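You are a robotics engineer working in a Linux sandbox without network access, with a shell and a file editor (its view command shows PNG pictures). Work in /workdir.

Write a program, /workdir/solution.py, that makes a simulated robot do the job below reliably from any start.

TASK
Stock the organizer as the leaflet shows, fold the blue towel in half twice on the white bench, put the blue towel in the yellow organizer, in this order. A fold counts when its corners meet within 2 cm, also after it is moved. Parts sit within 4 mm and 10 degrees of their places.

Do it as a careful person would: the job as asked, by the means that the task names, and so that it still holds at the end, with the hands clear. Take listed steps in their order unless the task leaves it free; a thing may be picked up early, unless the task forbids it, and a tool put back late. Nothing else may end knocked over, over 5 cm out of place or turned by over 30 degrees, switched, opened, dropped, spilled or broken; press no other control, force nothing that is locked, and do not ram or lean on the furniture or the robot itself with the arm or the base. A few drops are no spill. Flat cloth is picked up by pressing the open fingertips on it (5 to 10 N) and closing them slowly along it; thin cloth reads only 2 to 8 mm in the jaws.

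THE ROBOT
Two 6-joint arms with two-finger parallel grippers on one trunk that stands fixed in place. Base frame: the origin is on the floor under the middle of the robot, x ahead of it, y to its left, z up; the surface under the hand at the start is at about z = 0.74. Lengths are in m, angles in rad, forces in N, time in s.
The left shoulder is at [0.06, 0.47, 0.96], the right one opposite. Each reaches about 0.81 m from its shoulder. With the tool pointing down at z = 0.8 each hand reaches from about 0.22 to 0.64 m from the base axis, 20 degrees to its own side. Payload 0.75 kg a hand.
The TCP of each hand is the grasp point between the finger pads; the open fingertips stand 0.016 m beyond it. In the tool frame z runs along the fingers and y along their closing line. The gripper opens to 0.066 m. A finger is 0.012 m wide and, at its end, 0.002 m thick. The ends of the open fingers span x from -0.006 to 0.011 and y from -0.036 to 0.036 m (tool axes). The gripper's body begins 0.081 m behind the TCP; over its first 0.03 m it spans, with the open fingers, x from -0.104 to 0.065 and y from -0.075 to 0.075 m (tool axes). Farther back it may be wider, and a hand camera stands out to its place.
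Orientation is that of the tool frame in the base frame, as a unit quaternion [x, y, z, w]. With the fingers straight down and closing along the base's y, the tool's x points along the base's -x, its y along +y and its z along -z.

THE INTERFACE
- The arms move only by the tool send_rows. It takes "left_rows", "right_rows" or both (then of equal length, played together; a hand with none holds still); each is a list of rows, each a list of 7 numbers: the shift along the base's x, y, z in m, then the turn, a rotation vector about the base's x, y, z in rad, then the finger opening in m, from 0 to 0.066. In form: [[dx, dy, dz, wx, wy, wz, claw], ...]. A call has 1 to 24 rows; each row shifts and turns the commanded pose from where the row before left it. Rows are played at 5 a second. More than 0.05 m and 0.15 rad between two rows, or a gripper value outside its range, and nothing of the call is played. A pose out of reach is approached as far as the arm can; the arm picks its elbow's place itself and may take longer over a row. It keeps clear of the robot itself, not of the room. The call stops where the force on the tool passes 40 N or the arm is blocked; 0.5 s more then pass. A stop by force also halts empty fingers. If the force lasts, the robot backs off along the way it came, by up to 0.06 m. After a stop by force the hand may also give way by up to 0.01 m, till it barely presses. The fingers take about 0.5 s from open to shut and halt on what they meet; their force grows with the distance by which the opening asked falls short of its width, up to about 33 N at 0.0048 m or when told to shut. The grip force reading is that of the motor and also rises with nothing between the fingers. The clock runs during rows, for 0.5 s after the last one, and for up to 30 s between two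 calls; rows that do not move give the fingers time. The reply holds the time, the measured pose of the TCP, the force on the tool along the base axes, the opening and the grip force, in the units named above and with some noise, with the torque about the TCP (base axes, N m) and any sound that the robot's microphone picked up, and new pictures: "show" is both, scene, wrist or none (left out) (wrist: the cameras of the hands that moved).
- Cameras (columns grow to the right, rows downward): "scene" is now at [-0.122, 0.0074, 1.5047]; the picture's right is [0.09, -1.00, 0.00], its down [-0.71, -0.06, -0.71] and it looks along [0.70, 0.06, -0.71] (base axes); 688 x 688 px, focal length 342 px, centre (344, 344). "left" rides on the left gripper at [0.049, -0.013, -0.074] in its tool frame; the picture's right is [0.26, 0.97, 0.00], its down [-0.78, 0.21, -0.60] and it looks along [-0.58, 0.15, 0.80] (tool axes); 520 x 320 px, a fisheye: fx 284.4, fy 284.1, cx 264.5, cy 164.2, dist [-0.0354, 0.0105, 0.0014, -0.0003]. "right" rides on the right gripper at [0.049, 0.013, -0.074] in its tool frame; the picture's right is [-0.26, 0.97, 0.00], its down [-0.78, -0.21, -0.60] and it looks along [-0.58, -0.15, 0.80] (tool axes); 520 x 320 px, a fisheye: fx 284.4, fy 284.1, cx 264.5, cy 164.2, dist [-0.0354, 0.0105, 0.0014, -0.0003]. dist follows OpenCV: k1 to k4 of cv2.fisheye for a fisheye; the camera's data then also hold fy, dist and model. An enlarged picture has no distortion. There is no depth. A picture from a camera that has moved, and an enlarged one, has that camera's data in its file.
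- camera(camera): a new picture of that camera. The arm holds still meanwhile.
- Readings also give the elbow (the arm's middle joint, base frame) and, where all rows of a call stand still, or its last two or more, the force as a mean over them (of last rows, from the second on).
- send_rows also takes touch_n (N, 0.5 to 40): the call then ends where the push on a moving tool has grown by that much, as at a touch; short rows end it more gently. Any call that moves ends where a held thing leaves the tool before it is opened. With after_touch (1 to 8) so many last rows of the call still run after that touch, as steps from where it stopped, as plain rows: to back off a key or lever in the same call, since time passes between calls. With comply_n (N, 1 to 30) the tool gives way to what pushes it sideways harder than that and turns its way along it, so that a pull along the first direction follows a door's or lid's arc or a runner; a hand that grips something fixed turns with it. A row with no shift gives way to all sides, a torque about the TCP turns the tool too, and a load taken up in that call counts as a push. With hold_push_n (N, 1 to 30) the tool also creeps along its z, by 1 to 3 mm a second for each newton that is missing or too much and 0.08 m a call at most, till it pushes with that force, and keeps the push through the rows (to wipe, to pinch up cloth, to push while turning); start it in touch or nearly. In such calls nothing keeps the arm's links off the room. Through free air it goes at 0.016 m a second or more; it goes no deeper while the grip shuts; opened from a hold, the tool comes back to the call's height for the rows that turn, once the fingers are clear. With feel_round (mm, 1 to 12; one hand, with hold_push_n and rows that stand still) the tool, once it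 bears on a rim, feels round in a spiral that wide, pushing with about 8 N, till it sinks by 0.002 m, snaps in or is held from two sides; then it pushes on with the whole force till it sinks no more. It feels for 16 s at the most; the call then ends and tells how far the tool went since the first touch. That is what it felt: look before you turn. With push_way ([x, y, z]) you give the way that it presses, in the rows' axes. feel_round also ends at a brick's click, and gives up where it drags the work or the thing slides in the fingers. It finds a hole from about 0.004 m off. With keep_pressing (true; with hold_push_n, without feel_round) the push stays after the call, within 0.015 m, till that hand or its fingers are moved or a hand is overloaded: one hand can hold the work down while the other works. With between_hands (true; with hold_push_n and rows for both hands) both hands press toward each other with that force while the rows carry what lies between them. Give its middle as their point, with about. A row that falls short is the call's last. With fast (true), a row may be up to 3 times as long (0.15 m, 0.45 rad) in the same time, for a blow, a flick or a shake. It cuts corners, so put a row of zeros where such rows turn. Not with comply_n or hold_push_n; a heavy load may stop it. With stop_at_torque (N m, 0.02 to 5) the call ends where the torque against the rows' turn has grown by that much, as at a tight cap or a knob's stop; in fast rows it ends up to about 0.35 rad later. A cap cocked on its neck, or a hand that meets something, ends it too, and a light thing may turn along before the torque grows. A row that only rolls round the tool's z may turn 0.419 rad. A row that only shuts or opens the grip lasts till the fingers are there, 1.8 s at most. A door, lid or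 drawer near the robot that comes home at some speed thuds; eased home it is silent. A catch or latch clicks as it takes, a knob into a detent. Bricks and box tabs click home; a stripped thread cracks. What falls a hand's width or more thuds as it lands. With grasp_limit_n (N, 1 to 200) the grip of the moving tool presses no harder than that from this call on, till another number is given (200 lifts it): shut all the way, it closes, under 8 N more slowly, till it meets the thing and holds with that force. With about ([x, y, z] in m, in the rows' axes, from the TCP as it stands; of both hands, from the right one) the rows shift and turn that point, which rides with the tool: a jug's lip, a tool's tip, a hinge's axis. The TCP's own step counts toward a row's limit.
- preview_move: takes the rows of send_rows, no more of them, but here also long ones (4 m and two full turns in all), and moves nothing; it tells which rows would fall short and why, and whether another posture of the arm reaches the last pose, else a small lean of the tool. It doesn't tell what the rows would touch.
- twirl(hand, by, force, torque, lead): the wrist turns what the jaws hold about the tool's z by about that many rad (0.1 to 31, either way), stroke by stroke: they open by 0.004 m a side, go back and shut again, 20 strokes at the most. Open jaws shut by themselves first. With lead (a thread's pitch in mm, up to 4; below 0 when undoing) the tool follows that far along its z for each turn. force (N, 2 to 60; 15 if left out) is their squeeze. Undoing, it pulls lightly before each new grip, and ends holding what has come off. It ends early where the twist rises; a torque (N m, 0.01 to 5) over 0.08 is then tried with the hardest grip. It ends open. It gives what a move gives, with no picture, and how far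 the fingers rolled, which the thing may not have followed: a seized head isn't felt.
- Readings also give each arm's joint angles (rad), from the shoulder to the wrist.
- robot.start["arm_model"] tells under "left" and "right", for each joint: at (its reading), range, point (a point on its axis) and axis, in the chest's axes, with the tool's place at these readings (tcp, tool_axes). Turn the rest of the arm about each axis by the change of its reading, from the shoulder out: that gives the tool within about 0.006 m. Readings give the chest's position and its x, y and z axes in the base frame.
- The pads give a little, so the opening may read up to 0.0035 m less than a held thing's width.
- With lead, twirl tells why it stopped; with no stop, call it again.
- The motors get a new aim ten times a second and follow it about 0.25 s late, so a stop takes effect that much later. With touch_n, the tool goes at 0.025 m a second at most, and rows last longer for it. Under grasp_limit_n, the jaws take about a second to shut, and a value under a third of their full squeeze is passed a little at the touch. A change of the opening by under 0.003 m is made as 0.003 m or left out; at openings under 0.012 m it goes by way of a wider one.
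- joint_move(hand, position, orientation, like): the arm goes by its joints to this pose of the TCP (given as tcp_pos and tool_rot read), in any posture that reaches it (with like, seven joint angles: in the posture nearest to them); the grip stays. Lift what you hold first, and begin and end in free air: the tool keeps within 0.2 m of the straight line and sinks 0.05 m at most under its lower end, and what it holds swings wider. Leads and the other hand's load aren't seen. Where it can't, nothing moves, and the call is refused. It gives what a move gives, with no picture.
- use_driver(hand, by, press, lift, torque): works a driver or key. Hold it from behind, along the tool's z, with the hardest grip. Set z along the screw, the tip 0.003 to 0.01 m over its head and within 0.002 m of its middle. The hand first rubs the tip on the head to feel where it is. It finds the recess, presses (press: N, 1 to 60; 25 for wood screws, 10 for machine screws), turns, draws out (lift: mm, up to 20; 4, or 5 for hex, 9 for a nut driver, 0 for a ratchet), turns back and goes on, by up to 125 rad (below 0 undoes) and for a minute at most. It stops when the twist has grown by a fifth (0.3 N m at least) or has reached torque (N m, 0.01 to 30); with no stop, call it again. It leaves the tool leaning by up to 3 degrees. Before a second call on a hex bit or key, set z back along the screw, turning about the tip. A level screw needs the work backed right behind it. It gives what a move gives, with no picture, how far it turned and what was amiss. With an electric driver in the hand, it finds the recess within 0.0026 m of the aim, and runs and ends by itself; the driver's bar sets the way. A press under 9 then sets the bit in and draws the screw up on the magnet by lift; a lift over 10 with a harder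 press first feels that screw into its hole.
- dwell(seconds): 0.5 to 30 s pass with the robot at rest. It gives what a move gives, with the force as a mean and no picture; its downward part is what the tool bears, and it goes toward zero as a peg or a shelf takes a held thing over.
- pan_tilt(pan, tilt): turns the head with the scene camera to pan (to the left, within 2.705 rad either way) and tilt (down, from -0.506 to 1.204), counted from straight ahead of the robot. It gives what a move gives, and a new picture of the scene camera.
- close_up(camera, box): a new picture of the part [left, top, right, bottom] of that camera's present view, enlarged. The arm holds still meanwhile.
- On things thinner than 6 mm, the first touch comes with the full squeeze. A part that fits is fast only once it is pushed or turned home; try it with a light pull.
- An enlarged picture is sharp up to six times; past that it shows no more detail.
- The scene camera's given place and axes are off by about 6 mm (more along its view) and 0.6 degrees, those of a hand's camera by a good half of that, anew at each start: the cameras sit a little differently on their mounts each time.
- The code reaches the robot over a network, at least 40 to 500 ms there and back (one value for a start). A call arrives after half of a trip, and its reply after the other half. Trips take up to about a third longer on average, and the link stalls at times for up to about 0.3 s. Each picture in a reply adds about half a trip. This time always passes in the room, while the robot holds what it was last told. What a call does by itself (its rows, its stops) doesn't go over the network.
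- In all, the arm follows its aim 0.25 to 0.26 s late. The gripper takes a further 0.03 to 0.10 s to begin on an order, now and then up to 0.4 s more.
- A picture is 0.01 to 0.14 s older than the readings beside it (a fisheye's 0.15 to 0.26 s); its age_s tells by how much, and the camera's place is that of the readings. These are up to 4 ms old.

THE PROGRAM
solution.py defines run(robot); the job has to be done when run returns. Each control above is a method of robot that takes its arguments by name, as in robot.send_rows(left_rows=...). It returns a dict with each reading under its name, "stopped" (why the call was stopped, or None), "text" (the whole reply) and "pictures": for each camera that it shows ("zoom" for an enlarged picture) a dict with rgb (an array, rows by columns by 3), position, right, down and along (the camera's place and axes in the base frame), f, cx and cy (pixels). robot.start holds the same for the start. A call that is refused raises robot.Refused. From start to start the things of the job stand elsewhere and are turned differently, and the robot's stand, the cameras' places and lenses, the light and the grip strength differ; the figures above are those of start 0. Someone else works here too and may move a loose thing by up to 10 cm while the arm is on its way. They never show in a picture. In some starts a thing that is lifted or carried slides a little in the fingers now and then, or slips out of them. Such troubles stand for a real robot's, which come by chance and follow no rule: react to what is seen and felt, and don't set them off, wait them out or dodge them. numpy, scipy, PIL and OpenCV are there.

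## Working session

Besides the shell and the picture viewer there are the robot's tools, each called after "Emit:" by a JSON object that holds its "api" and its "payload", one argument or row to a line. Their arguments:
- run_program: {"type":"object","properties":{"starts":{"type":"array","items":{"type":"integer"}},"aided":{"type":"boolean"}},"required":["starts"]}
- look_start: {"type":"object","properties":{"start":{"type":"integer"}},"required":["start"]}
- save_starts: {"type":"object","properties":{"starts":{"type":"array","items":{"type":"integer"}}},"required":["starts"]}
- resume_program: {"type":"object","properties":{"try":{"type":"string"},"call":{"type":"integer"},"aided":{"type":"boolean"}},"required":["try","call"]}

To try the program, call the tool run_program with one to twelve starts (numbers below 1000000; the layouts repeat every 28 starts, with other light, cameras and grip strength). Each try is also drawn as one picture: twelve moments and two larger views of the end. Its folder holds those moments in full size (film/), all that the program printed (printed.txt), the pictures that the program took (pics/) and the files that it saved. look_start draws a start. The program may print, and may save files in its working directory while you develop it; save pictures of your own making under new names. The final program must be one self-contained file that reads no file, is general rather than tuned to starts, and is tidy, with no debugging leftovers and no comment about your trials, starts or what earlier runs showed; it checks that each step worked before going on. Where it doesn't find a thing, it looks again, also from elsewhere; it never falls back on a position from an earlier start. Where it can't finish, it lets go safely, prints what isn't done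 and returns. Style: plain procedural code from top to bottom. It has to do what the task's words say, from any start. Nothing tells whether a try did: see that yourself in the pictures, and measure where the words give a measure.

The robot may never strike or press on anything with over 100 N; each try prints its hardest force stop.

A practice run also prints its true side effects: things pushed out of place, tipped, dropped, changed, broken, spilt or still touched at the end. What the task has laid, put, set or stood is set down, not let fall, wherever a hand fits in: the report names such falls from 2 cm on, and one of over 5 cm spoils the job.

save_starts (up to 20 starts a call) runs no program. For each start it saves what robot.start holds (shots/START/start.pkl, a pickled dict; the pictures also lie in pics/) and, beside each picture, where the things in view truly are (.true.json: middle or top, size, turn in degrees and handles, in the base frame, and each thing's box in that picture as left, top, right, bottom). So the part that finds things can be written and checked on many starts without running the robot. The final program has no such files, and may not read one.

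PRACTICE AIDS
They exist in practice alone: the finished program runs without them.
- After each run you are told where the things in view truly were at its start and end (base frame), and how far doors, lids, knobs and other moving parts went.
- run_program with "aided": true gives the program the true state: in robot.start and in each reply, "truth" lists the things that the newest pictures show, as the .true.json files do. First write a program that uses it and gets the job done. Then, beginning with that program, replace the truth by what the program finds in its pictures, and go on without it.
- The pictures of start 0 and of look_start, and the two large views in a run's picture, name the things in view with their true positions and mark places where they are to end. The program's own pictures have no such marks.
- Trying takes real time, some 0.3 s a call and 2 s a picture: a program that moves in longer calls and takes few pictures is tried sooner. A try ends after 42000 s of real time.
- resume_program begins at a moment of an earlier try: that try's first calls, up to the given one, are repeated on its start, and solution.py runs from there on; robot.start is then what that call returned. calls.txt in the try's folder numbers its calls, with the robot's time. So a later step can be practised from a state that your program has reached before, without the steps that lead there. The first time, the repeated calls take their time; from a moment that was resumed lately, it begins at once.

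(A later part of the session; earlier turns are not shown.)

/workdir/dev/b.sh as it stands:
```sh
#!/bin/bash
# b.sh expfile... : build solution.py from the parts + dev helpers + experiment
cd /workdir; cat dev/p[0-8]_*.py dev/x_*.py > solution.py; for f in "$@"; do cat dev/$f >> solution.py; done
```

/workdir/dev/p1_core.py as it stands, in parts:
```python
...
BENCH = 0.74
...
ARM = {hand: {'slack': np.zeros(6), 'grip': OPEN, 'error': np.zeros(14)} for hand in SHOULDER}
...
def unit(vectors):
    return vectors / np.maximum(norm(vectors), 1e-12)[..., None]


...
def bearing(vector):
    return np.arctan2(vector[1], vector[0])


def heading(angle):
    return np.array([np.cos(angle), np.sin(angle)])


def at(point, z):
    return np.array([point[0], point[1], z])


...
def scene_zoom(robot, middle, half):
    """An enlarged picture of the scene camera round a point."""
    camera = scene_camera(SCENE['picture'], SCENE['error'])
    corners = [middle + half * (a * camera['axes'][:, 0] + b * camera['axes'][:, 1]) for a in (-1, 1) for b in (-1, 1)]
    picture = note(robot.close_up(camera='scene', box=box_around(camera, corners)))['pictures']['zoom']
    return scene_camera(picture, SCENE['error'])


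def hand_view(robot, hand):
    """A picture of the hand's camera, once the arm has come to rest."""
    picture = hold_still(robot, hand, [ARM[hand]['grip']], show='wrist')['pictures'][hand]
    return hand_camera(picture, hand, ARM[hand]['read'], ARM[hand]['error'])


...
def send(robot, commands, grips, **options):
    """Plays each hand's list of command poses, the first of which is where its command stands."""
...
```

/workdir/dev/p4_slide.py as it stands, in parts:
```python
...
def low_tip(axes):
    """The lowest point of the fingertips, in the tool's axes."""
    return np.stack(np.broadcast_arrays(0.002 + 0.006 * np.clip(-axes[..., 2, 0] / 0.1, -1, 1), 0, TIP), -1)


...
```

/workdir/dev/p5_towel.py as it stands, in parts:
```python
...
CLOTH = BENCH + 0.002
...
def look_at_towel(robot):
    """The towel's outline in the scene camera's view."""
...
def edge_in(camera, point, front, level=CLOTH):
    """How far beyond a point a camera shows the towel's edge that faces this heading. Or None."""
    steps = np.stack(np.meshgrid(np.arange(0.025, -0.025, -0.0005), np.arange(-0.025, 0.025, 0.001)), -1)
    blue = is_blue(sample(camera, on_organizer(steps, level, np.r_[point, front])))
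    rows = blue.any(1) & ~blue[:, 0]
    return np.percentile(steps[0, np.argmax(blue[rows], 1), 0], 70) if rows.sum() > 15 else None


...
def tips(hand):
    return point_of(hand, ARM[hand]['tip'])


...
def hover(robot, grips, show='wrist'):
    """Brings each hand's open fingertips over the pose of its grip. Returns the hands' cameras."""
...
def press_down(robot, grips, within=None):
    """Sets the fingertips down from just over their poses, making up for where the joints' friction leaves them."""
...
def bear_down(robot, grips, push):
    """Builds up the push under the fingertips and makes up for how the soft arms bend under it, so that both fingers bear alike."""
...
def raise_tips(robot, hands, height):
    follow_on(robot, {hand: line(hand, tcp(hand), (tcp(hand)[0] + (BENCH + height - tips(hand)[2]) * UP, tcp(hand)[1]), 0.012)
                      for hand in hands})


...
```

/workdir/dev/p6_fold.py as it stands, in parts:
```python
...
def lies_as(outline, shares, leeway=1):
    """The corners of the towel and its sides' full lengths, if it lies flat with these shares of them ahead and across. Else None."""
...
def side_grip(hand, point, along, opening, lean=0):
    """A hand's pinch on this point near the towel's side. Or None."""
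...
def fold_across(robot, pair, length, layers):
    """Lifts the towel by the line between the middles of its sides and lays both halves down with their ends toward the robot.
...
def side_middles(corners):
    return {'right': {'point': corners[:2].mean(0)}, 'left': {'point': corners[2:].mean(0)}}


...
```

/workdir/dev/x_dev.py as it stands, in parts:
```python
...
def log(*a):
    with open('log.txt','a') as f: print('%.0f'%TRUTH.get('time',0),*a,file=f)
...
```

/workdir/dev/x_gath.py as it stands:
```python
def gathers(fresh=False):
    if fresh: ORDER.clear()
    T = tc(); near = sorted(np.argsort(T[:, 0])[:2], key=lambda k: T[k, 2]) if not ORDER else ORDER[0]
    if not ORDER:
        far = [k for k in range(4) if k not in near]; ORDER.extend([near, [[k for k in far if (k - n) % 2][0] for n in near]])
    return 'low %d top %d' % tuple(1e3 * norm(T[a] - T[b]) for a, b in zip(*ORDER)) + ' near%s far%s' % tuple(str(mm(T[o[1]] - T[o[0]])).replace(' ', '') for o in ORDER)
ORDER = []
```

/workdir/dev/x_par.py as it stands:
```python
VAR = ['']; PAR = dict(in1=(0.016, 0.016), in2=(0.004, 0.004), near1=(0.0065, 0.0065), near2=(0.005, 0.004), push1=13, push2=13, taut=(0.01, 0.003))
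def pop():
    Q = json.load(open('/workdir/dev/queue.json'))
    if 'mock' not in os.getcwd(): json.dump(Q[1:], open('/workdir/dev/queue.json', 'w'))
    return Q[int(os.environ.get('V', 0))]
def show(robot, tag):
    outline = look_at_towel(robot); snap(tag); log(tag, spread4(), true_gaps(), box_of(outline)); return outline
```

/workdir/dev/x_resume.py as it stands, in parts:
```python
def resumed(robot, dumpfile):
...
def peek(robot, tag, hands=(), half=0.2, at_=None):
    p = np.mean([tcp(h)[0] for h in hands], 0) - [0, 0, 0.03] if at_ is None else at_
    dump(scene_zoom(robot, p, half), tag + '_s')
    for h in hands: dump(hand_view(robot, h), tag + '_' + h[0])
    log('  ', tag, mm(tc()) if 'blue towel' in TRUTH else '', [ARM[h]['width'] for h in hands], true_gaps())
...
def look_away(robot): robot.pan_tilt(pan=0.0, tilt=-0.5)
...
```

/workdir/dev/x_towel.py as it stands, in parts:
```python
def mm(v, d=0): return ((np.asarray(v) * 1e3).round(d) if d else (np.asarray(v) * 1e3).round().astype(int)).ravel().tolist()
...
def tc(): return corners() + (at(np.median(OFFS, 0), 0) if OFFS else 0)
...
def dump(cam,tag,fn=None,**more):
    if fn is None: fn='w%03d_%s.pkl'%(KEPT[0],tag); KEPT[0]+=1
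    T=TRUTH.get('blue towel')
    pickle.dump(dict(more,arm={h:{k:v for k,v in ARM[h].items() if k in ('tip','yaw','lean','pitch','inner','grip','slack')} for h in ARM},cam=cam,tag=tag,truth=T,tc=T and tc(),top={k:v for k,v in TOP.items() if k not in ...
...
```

```bash
cd /workdir; cat > dev/e48.py <<'EOF'
def gather1(robot, grips, push):
    press_down(robot, grips, 0.001)
    for _ in range(4):
        widths = {hand: min(ARM[hand]['width'], grip['opening']) for hand, grip in grips.items()}
        if max(widths.values()) > 0.02:
            bear_down(robot, grips, push)
        count = int(max(widths.values()) / PAR['step']) + 2
        reply = send(robot, {hand: [ARM[hand]['read']] * (count + 1) for hand in grips}, {hand: np.r_[np.linspace(widths[hand], 0, count)[1:], 0] for hand in grips},
                     hold_push_n=push, push_way=[0, 0, -1])
        log('    shut', *[(mm(tips(hand) - grip['pose'][0] - grip['pose'][1] @ ARM[hand]['tip']), ARM[hand]['width'], int(ARM[hand]['force'][2])) for hand, grip in grips.items()])
        for hand in grips:
            ARM[hand]['slack'][1], ARM[hand]['grip'] = 1, ARM[hand]['width'] * bool(reply['stopped'])
        if not reply['stopped']:
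            break
def gather(robot, grips, push):
    along = heading(grips['right']['yaw']); ahead = np.array([along[1], -along[0]])
    before = tc().mean(0)[:2]
    gather1(robot, {'right': dict(grips['right'], opening=PAR['ro'])}, PAR['rp'])
    raise_tips(robot, ['right'], PAR['rz'])
    peek(robot, 'seed', ['left'], at_=at(before - [0, 0.06], CLOTH), half=0.18); log('   ', gathers(), mm(tc().mean(0)[:2] - before), ARM['right']['width'])
    point = grips['left']['pose'][0] + grips['left']['pose'][1] @ low_tip(grips['left']['pose'][1])
    shift = (tc().mean(0)[:2] - before) @ ahead * ahead
    beyond = edge_in(hand_view(robot, 'left'), point[:2] + shift + PAR['in2'][0] * along, bearing(along), BENCH + 0.005)
    shift = shift + (beyond or 0) * along; log('    shift', mm(shift))
    left = {'left': dict(grips['left'], pose=(grips['left']['pose'][0] + at(shift, 0), grips['left']['pose'][1]))}
    gather1(robot, left, push)
    raise_tips(robot, ['left'], 0.014); log('   ', gathers(), ARM['left']['width'], ARM['right']['width'])
    if ARM['left']['width'] < PAR.get('thin', 0.003):
        peek(robot, 'pinched', list(ARM)); look_away(robot); raise SystemExit
def run(robot):
    try: go(robot)
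    except SystemExit: pass
def go(robot):
    v = VAR[0] = pop(); PAR.update(src='085_start2/top04.pkl', ro=0.05, rp=11, rz=0.025, in2=(0.032, 0.002), near2=(0, 0), step=0.007)
    PAR.update(eval('dict(%s)' % v)); resumed(robot, PAR['src']); log('VARIANT', v)
    corners, sides = lies_as(look_at_towel(robot), [1, 0.5], 1.5)
    if fold_across(robot, side_middles(corners), sides[0], 2): show(robot, 'F2')
    look_away(robot)
EOF
echo '[""]' > dev/queue.json; dev/b.sh e48.py
cat > dev/r.sh <<'EOF'
#!/bin/bash
cd /workdir; d=$(ls -d runs/$1_start* | head -n 1); s=${d##*start}; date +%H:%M; cut -c1-170 $d/log.txt | grep -v "over\|aimed\|bear\|fit \|side edge\|  gap \|span"
shift; a=""; for t in "$@"; do a="$a $s:$t"; done; python3 dev/mm.py ${d:5:3} 4 380 $a 2>&1 | tail -n 3
EOF
chmod +x dev/r.sh
```

```text
(no output)
```

Emit:
{"api": "resume_program", "payload": {
  "try": "085_start2",
  "call": 94,
  "aided": true
}}

```text
start 2: the program ran to its end; ended at 230 s after 27 calls; force stops 0; side effects: shop towel is still touched; picture: runs/101_start2/film.png
truly, at the start (base frame, m): yellow organizer middle [0.496, -0.048, 0.755], turned -92.0 degrees; brass pipe nipple middle [0.428, -0.571, 0.759], turned -101.0 degrees; brass pipe nipple middle [0.574, -0.489, 0.765], turned -70.0 degrees; brass pipe nipple middle [0.501, -0.33, 0.772], turned 42.0 degrees; brass pipe nipple middle [0.412, -0.303, 0.778], turned -93.0 degrees; brass pipe nipple middle [0.498, -0.497, 0.784], turned -75.0 degrees; brass pipe nipple middle [0.469, -0.414, 0.791], turned -71.0 degrees; black pipe nipple middle [0.575, -0.31, 0.759], turned -9.0 degrees; black pipe nipple middle [0.295, -0.163, 0.765], turned -162.0 degrees; black pipe nipple middle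 [0.402, -0.382, 0.772], turned 151.0 degrees; black pipe nipple middle [0.494, -0.55, 0.778], turned 115.0 degrees; black pipe nipple middle [0.408, -0.444, 0.784], turned 148.0 degrees; black pipe nipple middle [0.682, -0.489, 0.791], turned -122.0 degrees; blue towel middle [0.528, 0.185, 0.757], its own corners [[0.49, 0.174, 0.741], [0.49, 0.097, 0.776], [0.531, 0.08, 0.779], [0.66, 0.287, 0.741]], 37% lying open; white bench top [0.595, 0.015, 0.74], turned -90.0 degrees; yellow organizer top [0.551, -0.05, 0.744], turned -92.0 degrees
truly, at the end (base frame, m): yellow organizer middle [0.504, -0.237, 0.755], turned -84.0 degrees; brass pipe nipple middle [0.505, -0.376, 0.772], turned 28.0 degrees; brass pipe nipple middle [0.498, -0.497, 0.784], turned -75.0 degrees; blue towel middle [0.388, 0.079, 0.743], its own corners [[0.259, 0.157, 0.742], [0.515, 0.156, 0.742], [0.53, 0.148, 0.744], [0.249, 0.149, 0.742]], 47% lying open; white bench top [0.595, 0.015, 0.74], turned -90.0 degrees; leaflet middle [0.797, -0.116, 0.873], turned -91.0 degrees
```

```bash
cd /workdir; dev/r.sh 101 seed_s seed_l pinched_s pinched_l hang_s gap_s landed_s 0
```

```text
22:35
190 VARIANT 
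196   first low 294 top 293 near[-2,1,1] far[-3,4,1]
200     down ([-1, 1, 0], [6, 6, 10])
205     shut ([2, 4, 0], 0.0029, 13)
208    seed [238, 143, 742, 526, 148, 742, 528, 145, 741, 239, 145, 741] [0.0496] 1-2[-2,3,1] 0-3[-1,-2,1]
208     low 289 top 288 near[-1,-2,1] far[-2,3,1] [-1, -21] 0.0028
209     shift [-1, -8]
213     down ([0, 0, -1], [2, 7, -8])
225     shut ([1, -2, -2], 0.0038, 17)
226     low 280 top 256 near[10,8,0] far[-14,7,-1] 0.0027 0.0028
228    pinched [253, 156, 742, 509, 155, 742, 523, 147, 744, 243, 148, 742] [0.0027, 0.0028] 3-0[-10,-8,0] 2-1[14,-8,2]
    D=pickle.load(open(f,'rb')); c=D['cam']; im=c['rgb'][...,::-1].copy(); sc=size/max(im.shape[:2])
                  ~~~~^^^^^^^^
FileNotFoundError: [Errno 2] No such file or directory: '/workdir/runs/101_start2/top00.pkl'
```

View /workdir/view/a.png

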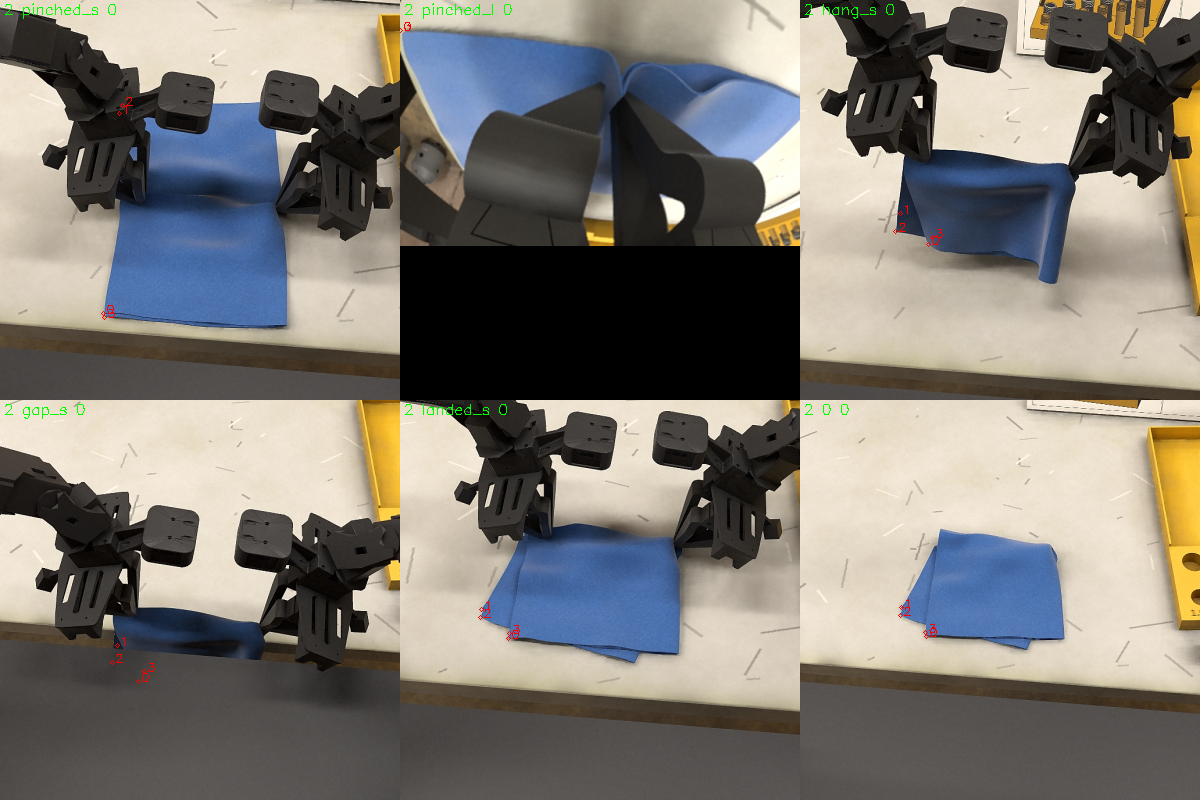

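```bash
cd /workdir; python3 dev/mm.py 101 3 520 2:seed_s 2:seed_l 2:pinched_s 2:pinched_l 2:pinched_r 2>&1 | tail -n 3
```

```text
(no output)
```

View /workdir/view/a.png

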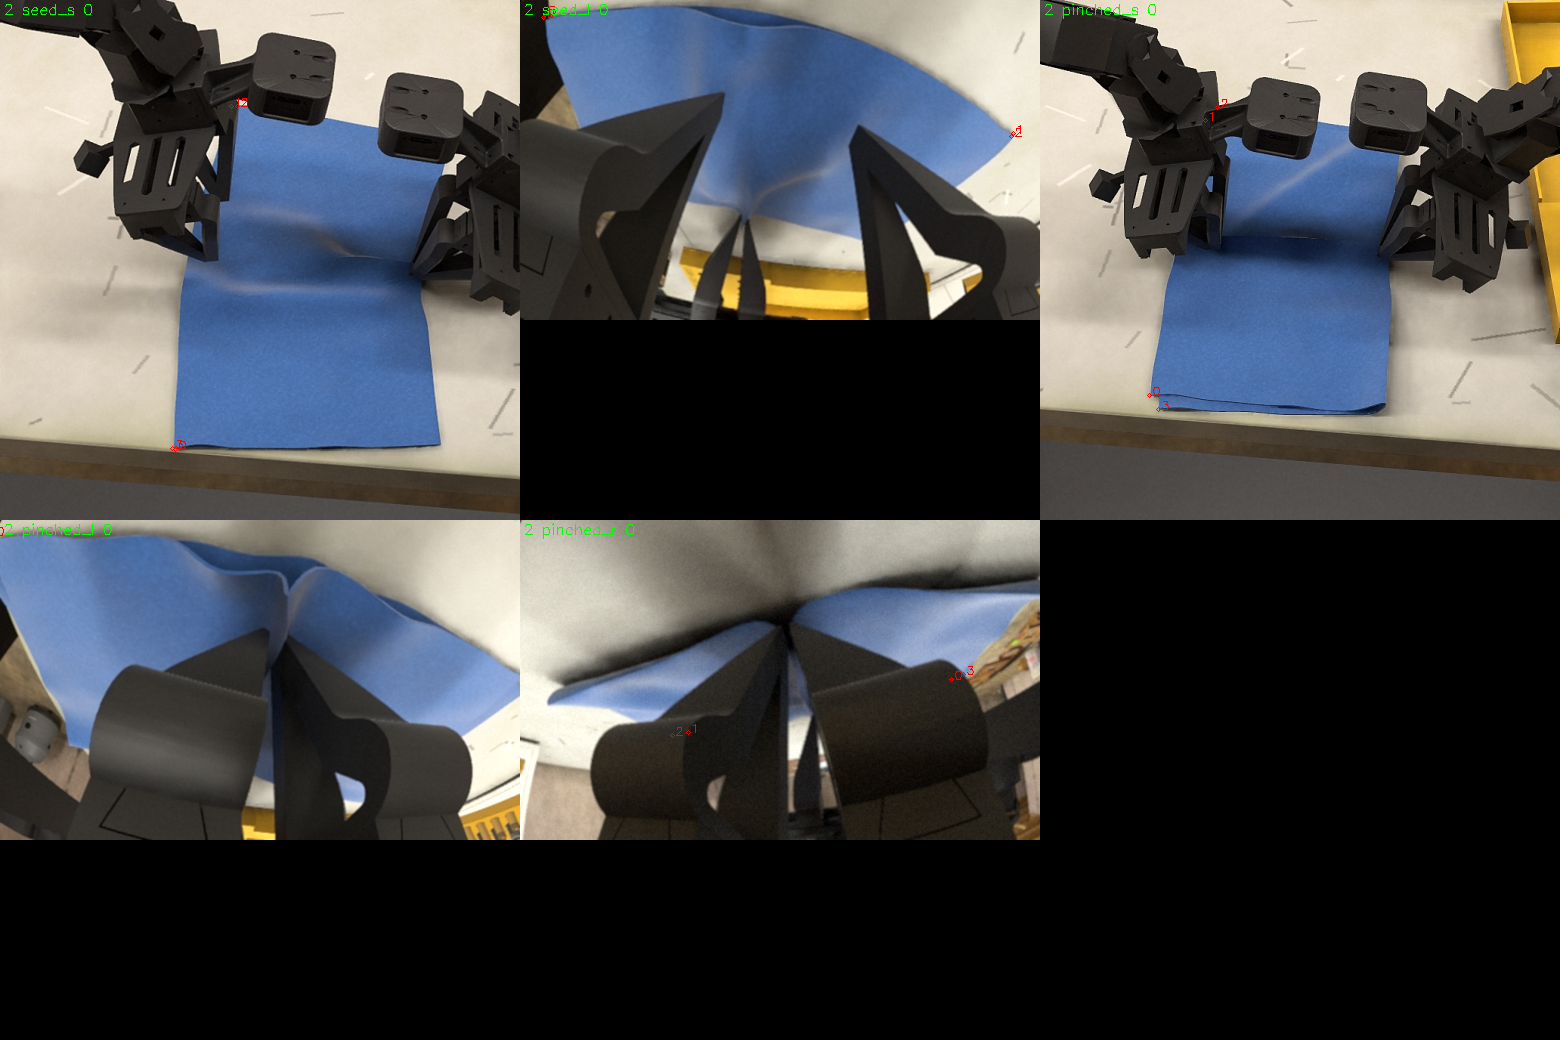

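```bash
cd /workdir; cat > dev/e49.py <<'EOF'
def run(robot):
    v = VAR[0] = pop(); PAR.update(src='085_start2/top04.pkl')
    PAR.update(eval('dict(%s)' % v)); resumed(robot, PAR['src']); log('VARIANT', v)
    look_at_towel(robot); gathers(True)
    for push, step, lean, opening, off in PAR['trials']:
        T = tc(); near, far = T[ORDER[0][0]][:2], T[ORDER[1][0]][:2]
        ahead = unit(far - near); along = np.array([-ahead[1], ahead[0]])
        grips = {'left': side_grip('left', (near + far) / 2 - 0.02 * along + off * ahead, along, opening, lean)}
        hover(robot, grips, None); log('TRIAL', push, step, lean, opening, off, gathers())
        press_down(robot, grips); bear_down(robot, grips, push); t0 = TRUTH['time']
        count = int(opening / step) + 2; still = [ARM['left']['read']]
        reply = send(robot, {'left': still * count}, {'left': np.linspace(opening, 0, count)[1:]})
        dump(scene_zoom(robot, tips('left'), 0.18), 'shut_s')
        log('   closed in %.1f' % (TRUTH['time'] - t0), ARM['left']['width'], int(ARM['left']['force'][2]), gathers())
        send(robot, {'left': still * 5}, {'left': np.linspace(0.01, opening, 4)}, hold_push_n=8, push_way=[0, 0, -1])
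        ARM['left']['slack'][1] = 1; raise_tips(robot, ['left'], 0.03)
    log('END', gathers()); look_away(robot)
EOF
echo '["trials=[(13,0.1,0.25,0.05,0),(28,0.1,0.25,0.05,0.016),(28,0.008,0.25,0.05,-0.016),(6,0.1,0.25,0.05,0.033),(13,0.1,0,0.066,-0.033)]"]' > dev/queue.json; dev/b.sh e49.py
```

```text
(no output)
```

Emit:
{"api": "resume_program", "payload": {
  "try": "085_start2",
  "call": 94,
  "aided": true
}}

```text
start 2: the program ran to its end; ended at 272 s after 57 calls; force stops 2, the hardest at 40 N; side effects: none; picture: runs/102_start2/film.png
truly, at the start (base frame, m): yellow organizer middle [0.496, -0.048, 0.755], turned -92.0 degrees; brass pipe nipple middle [0.428, -0.571, 0.759], turned -101.0 degrees; brass pipe nipple middle [0.574, -0.489, 0.765], turned -70.0 degrees; brass pipe nipple middle [0.501, -0.33, 0.772], turned 42.0 degrees; brass pipe nipple middle [0.412, -0.303, 0.778], turned -93.0 degrees; brass pipe nipple middle [0.498, -0.497, 0.784], turned -75.0 degrees; brass pipe nipple middle [0.469, -0.414, 0.791], turned -71.0 degrees; black pipe nipple middle [0.575, -0.31, 0.759], turned -9.0 degrees; black pipe nipple middle [0.295, -0.163, 0.765], turned -162.0 degrees; black pipe nipple middle [0.402, -0.382, 0.772], turned 151.0 degrees; black pipe nipple middle [0.494, -0.55, 0.778], turned 115.0 degrees; black pipe nipple middle [0.408, -0.444, 0.784], turned 148.0 degrees; black pipe nipple middle [0.682, -0.489, 0.791], turned -122.0 degrees; blue towel middle [0.528, 0.185, 0.757], its own corners [[0.49, 0.174, 0.741], [0.49, 0.097, 0.776], [0.531, 0.08, 0.779], [0.66, 0.287, 0.741]], 37% lying open; white bench top [0.595, 0.015, 0.74], turned -90.0 degrees; yellow organizer top [0.551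, -0.05, 0.744], turned -92.0 degrees
truly, at the end (base frame, m): yellow organizer middle [0.504, -0.237, 0.755], turned -84.0 degrees; brass pipe nipple middle [0.574, -0.489, 0.765], turned -70.0 degrees; brass pipe nipple middle [0.505, -0.376, 0.772], turned 28.0 degrees; brass pipe nipple middle [0.423, -0.384, 0.778], turned -96.0 degrees; brass pipe nipple middle [0.498, -0.497, 0.784], turned -75.0 degrees; brass pipe nipple middle [0.469, -0.414, 0.791], turned -71.0 degrees; black pipe nipple middle [0.583, -0.37, 0.759], turned -18.0 degrees; black pipe nipple middle [0.295, -0.163, 0.765], turned -162.0 degrees; black pipe nipple middle [0.4, -0.39, 0.772], turned 144.0 degrees; black pipe nipple middle [0.494, -0.55, 0.778], turned 115.0 degrees; black pipe nipple middle [0.408, -0.444, 0.784], turned 148.0 degrees; black pipe nipple middle [0.682, -0.489, 0.791], turned -122.0 degrees; blue towel middle [0.421, 0.09, 0.743], its own corners [[0.303, 0.186, 0.741], [0.557, 0.168, 0.743], [0.554, 0.166, 0.741], [0.289, 0.177, 0.742]], 48% lying open; white bench top [0.595, 0.015, 0.74], turned -90.0 degrees
```

```bash
cd /workdir; cut -c1-150 runs/102_start2/log.txt | grep -v "down\|bear"
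```

```text
190 VARIANT trials=[(13,0.1,0.25,0.05,0),(28,0.1,0.25,0.05,0.016),(28,0.008,0.25,0.05,-0.016),(6,0.1,0.25,0.05,0.033),(13,0.1,0,0.066,-0.033)]
195 TRIAL 13 0.1 0.25 0.05 0 low 294 top 293 near[-2,1,1] far[-3,4,1]
201    closed in 1.9 0.0032 19 low 242 top 238 near[-1,1,2] far[-5,4,1]
205 TRIAL 28 0.1 0.25 0.05 0.016 low 285 top 285 near[-3,-1,2] far[-3,4,1]
213   STOP row 2 (left hand): the force on the tool passed its limit at 40 N (the  [3.7, -1.7, 4.1] [-0.4, 0.1, -1.4]
218    closed in 3.5 0.0036 22 low 244 top 244 near[-9,0,0] far[-9,5,1]
223 TRIAL 28 0.008 0.25 0.05 -0.016 low 273 top 279 near[-7,-2,1] far[-1,3,1]
230   STOP row 4 (left hand): the force on the tool passed its limit at 40 N (the  [0.9, -0.8, 4.8] [-0.7, -0.1, -0.5]
235   STOP row 3 (left hand): the held thing left the tool; the commanded pose is  [2.2, -1.4, 3.5] [0.6, -0.5, -0.7]
235    closed in 1.9 0.0286 3 low 250 top 254 near[-4,1,2] far[0,2,1]
240 TRIAL 6 0.1 0.25 0.05 0.033 low 277 top 281 near[-4,0,2] far[0,2,1]
251    closed in 2.1 0.0022 12 low 247 top 233 near[4,4,0] far[-10,3,1]
256 TRIAL 13 0.1 0 0.066 -0.033 low 261 top 260 near[5,5,0] far[3,1,2]
266    closed in 2.7 0.0046 15 low 212 top 199 near[15,8,0] far[2,2,2]
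270 END low 265 top 254 near[14,9,-1] far[3,2,2]
```

```bash
cd /workdir/dev; ls; cat b.sh; cat x_par.py; cat e47.py; cat x_gath.py
```

```text
an1.py
an2.py
an3.py
an4.py
an5.py
an6.py
an7.py
an8.py
b.sh
base.py
c1.py
c2.py
c3.py
c4.py
c5.py
cal0.py
cal1.py
chain.py
chain2.py
chain3.py
cloth.py
copt.py
crop.py
cz.py
e1.py
e10.py
e11.py
e12.py
e13.py
e14.py
e15.py
e16.py
e17.py
e18.py
e19.py
e2.py
e20.py
e21.py
e22.py
e23.py
e24.py
e25.py
e27.py
e28.py
e29.py
e3.py
e30.py
e31.py
e32.py
e33.py
e34.py
e35.py
e36.py
e37.py
e38.py
e39.py
e4.py
e40.py
e41.py
e42.py
e43.py
e44.py
e45.py
e46.py
e47.py
e48.py
e49.py
e5.py
e6.py
e7.py
e8.py
e9.py
f1v.py
fac.py
g2.py
gr.py
jit.py
js.py
js2.py
kin0.py
kv.py
lib.py
mm.py
mock.py
mont.py
motion.py
mv.py
old
old_p5_026.py
old_p5_054.py
old_p5_073.py
old_p5_080.py
old_p5_081.py
old_p5_082.py
old_p5_085.py
old_p5_098.py
old_p6_045.py
old_p6_048.py
old_p6_052.py
old_p6_053.py
old_p6_054.py
old_p6_073.py
old_p6_080.py
old_p6_081.py
old_p6_082.py
old_p6_085.py
old_p6_098.py
p1_core.py
p2_see.py
p3_stock.py
p4_slide.py
p5_towel.py
p6_fold.py
pm.py
queue.json
r.sh
r1.py
r2.py
s1.py
sc.py
seq.py
sheet0.py
show.py
sp.py
t1.py
t12.py
t14.py
t18.py
t22.py
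t24.py
t25.py
t26.py
t27.py
t_push.py
tl.py
tops.py
tv.py
two.sh
tx1.py
tx2.py
tx3.py
v1.py
v10.py
v11.py
v2.py
v3.py
v30.py
v4.py
v5.py
v6.py
v7.py
v8.py
v9.py
wv.py
x_dev.py
x_gath.py
x_par.py
x_resume.py
x_towel.py
y_grips.py
y_hem.py
y_nip2.py
y_scoop.py
#!/bin/bash
# b.sh expfile... : build solution.py from the parts + dev helpers + experiment
cd /workdir; cat dev/p[0-8]_*.py dev/x_*.py > solution.py; for f in "$@"; do cat dev/$f >> solution.py; done

VAR = ['']; PAR = dict(in1=(0.016, 0.016), in2=(0.004, 0.004), near1=(0.0065, 0.0065), near2=(0.005, 0.004), push1=13, push2=13, taut=(0.01, 0.003))
def pop():
    Q = json.load(open('/workdir/dev/queue.json'))
    if 'mock' not in os.getcwd(): json.dump(Q[1:], open('/workdir/dev/queue.json', 'w'))
    return Q[int(os.environ.get('V', 0))]
def show(robot, tag):
    outline = look_at_towel(robot); snap(tag); log(tag, spread4(), true_gaps(), box_of(outline)); return outline
def run(robot):
    v = VAR[0] = pop(); PAR.update(src='085_start2/top02.pkl')
    PAR.update(eval('dict(%s)' % v)); resumed(robot, PAR['src']); log('VARIANT', v)
    outline = look_at_towel(robot)
    if area_of(outline) > 0.07:
        flat = flat_half(outline)
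        if fold_across(robot, *flat[:2], 1):
            half = lies_as(look_at_towel(robot), [0.5, 1], 1.5); snap('F1'); log('FOLD1', true_gaps())
            if fold_again(robot, half[0], flat[2], flat[1] / 2): show(robot, 'F2')
    else:
        corners, sides = lies_as(outline, [1, 0.5], 1.5)
        if fold_across(robot, side_middles(corners), sides[0], 2): show(robot, 'F2')
    look_away(robot)
def gathers(fresh=False):
    if fresh: ORDER.clear()
    T = tc(); near = sorted(np.argsort(T[:, 0])[:2], key=lambda k: T[k, 2]) if not ORDER else ORDER[0]
    if not ORDER:
        far = [k for k in range(4) if k not in near]; ORDER.extend([near, [[k for k in far if (k - n) % 2][0] for n in near]])
    return 'low %d top %d' % tuple(1e3 * norm(T[a] - T[b]) for a, b in zip(*ORDER)) + ' near%s far%s' % tuple(str(mm(T[o[1]] - T[o[0]])).replace(' ', '') for o in ORDER)
ORDER = []
```

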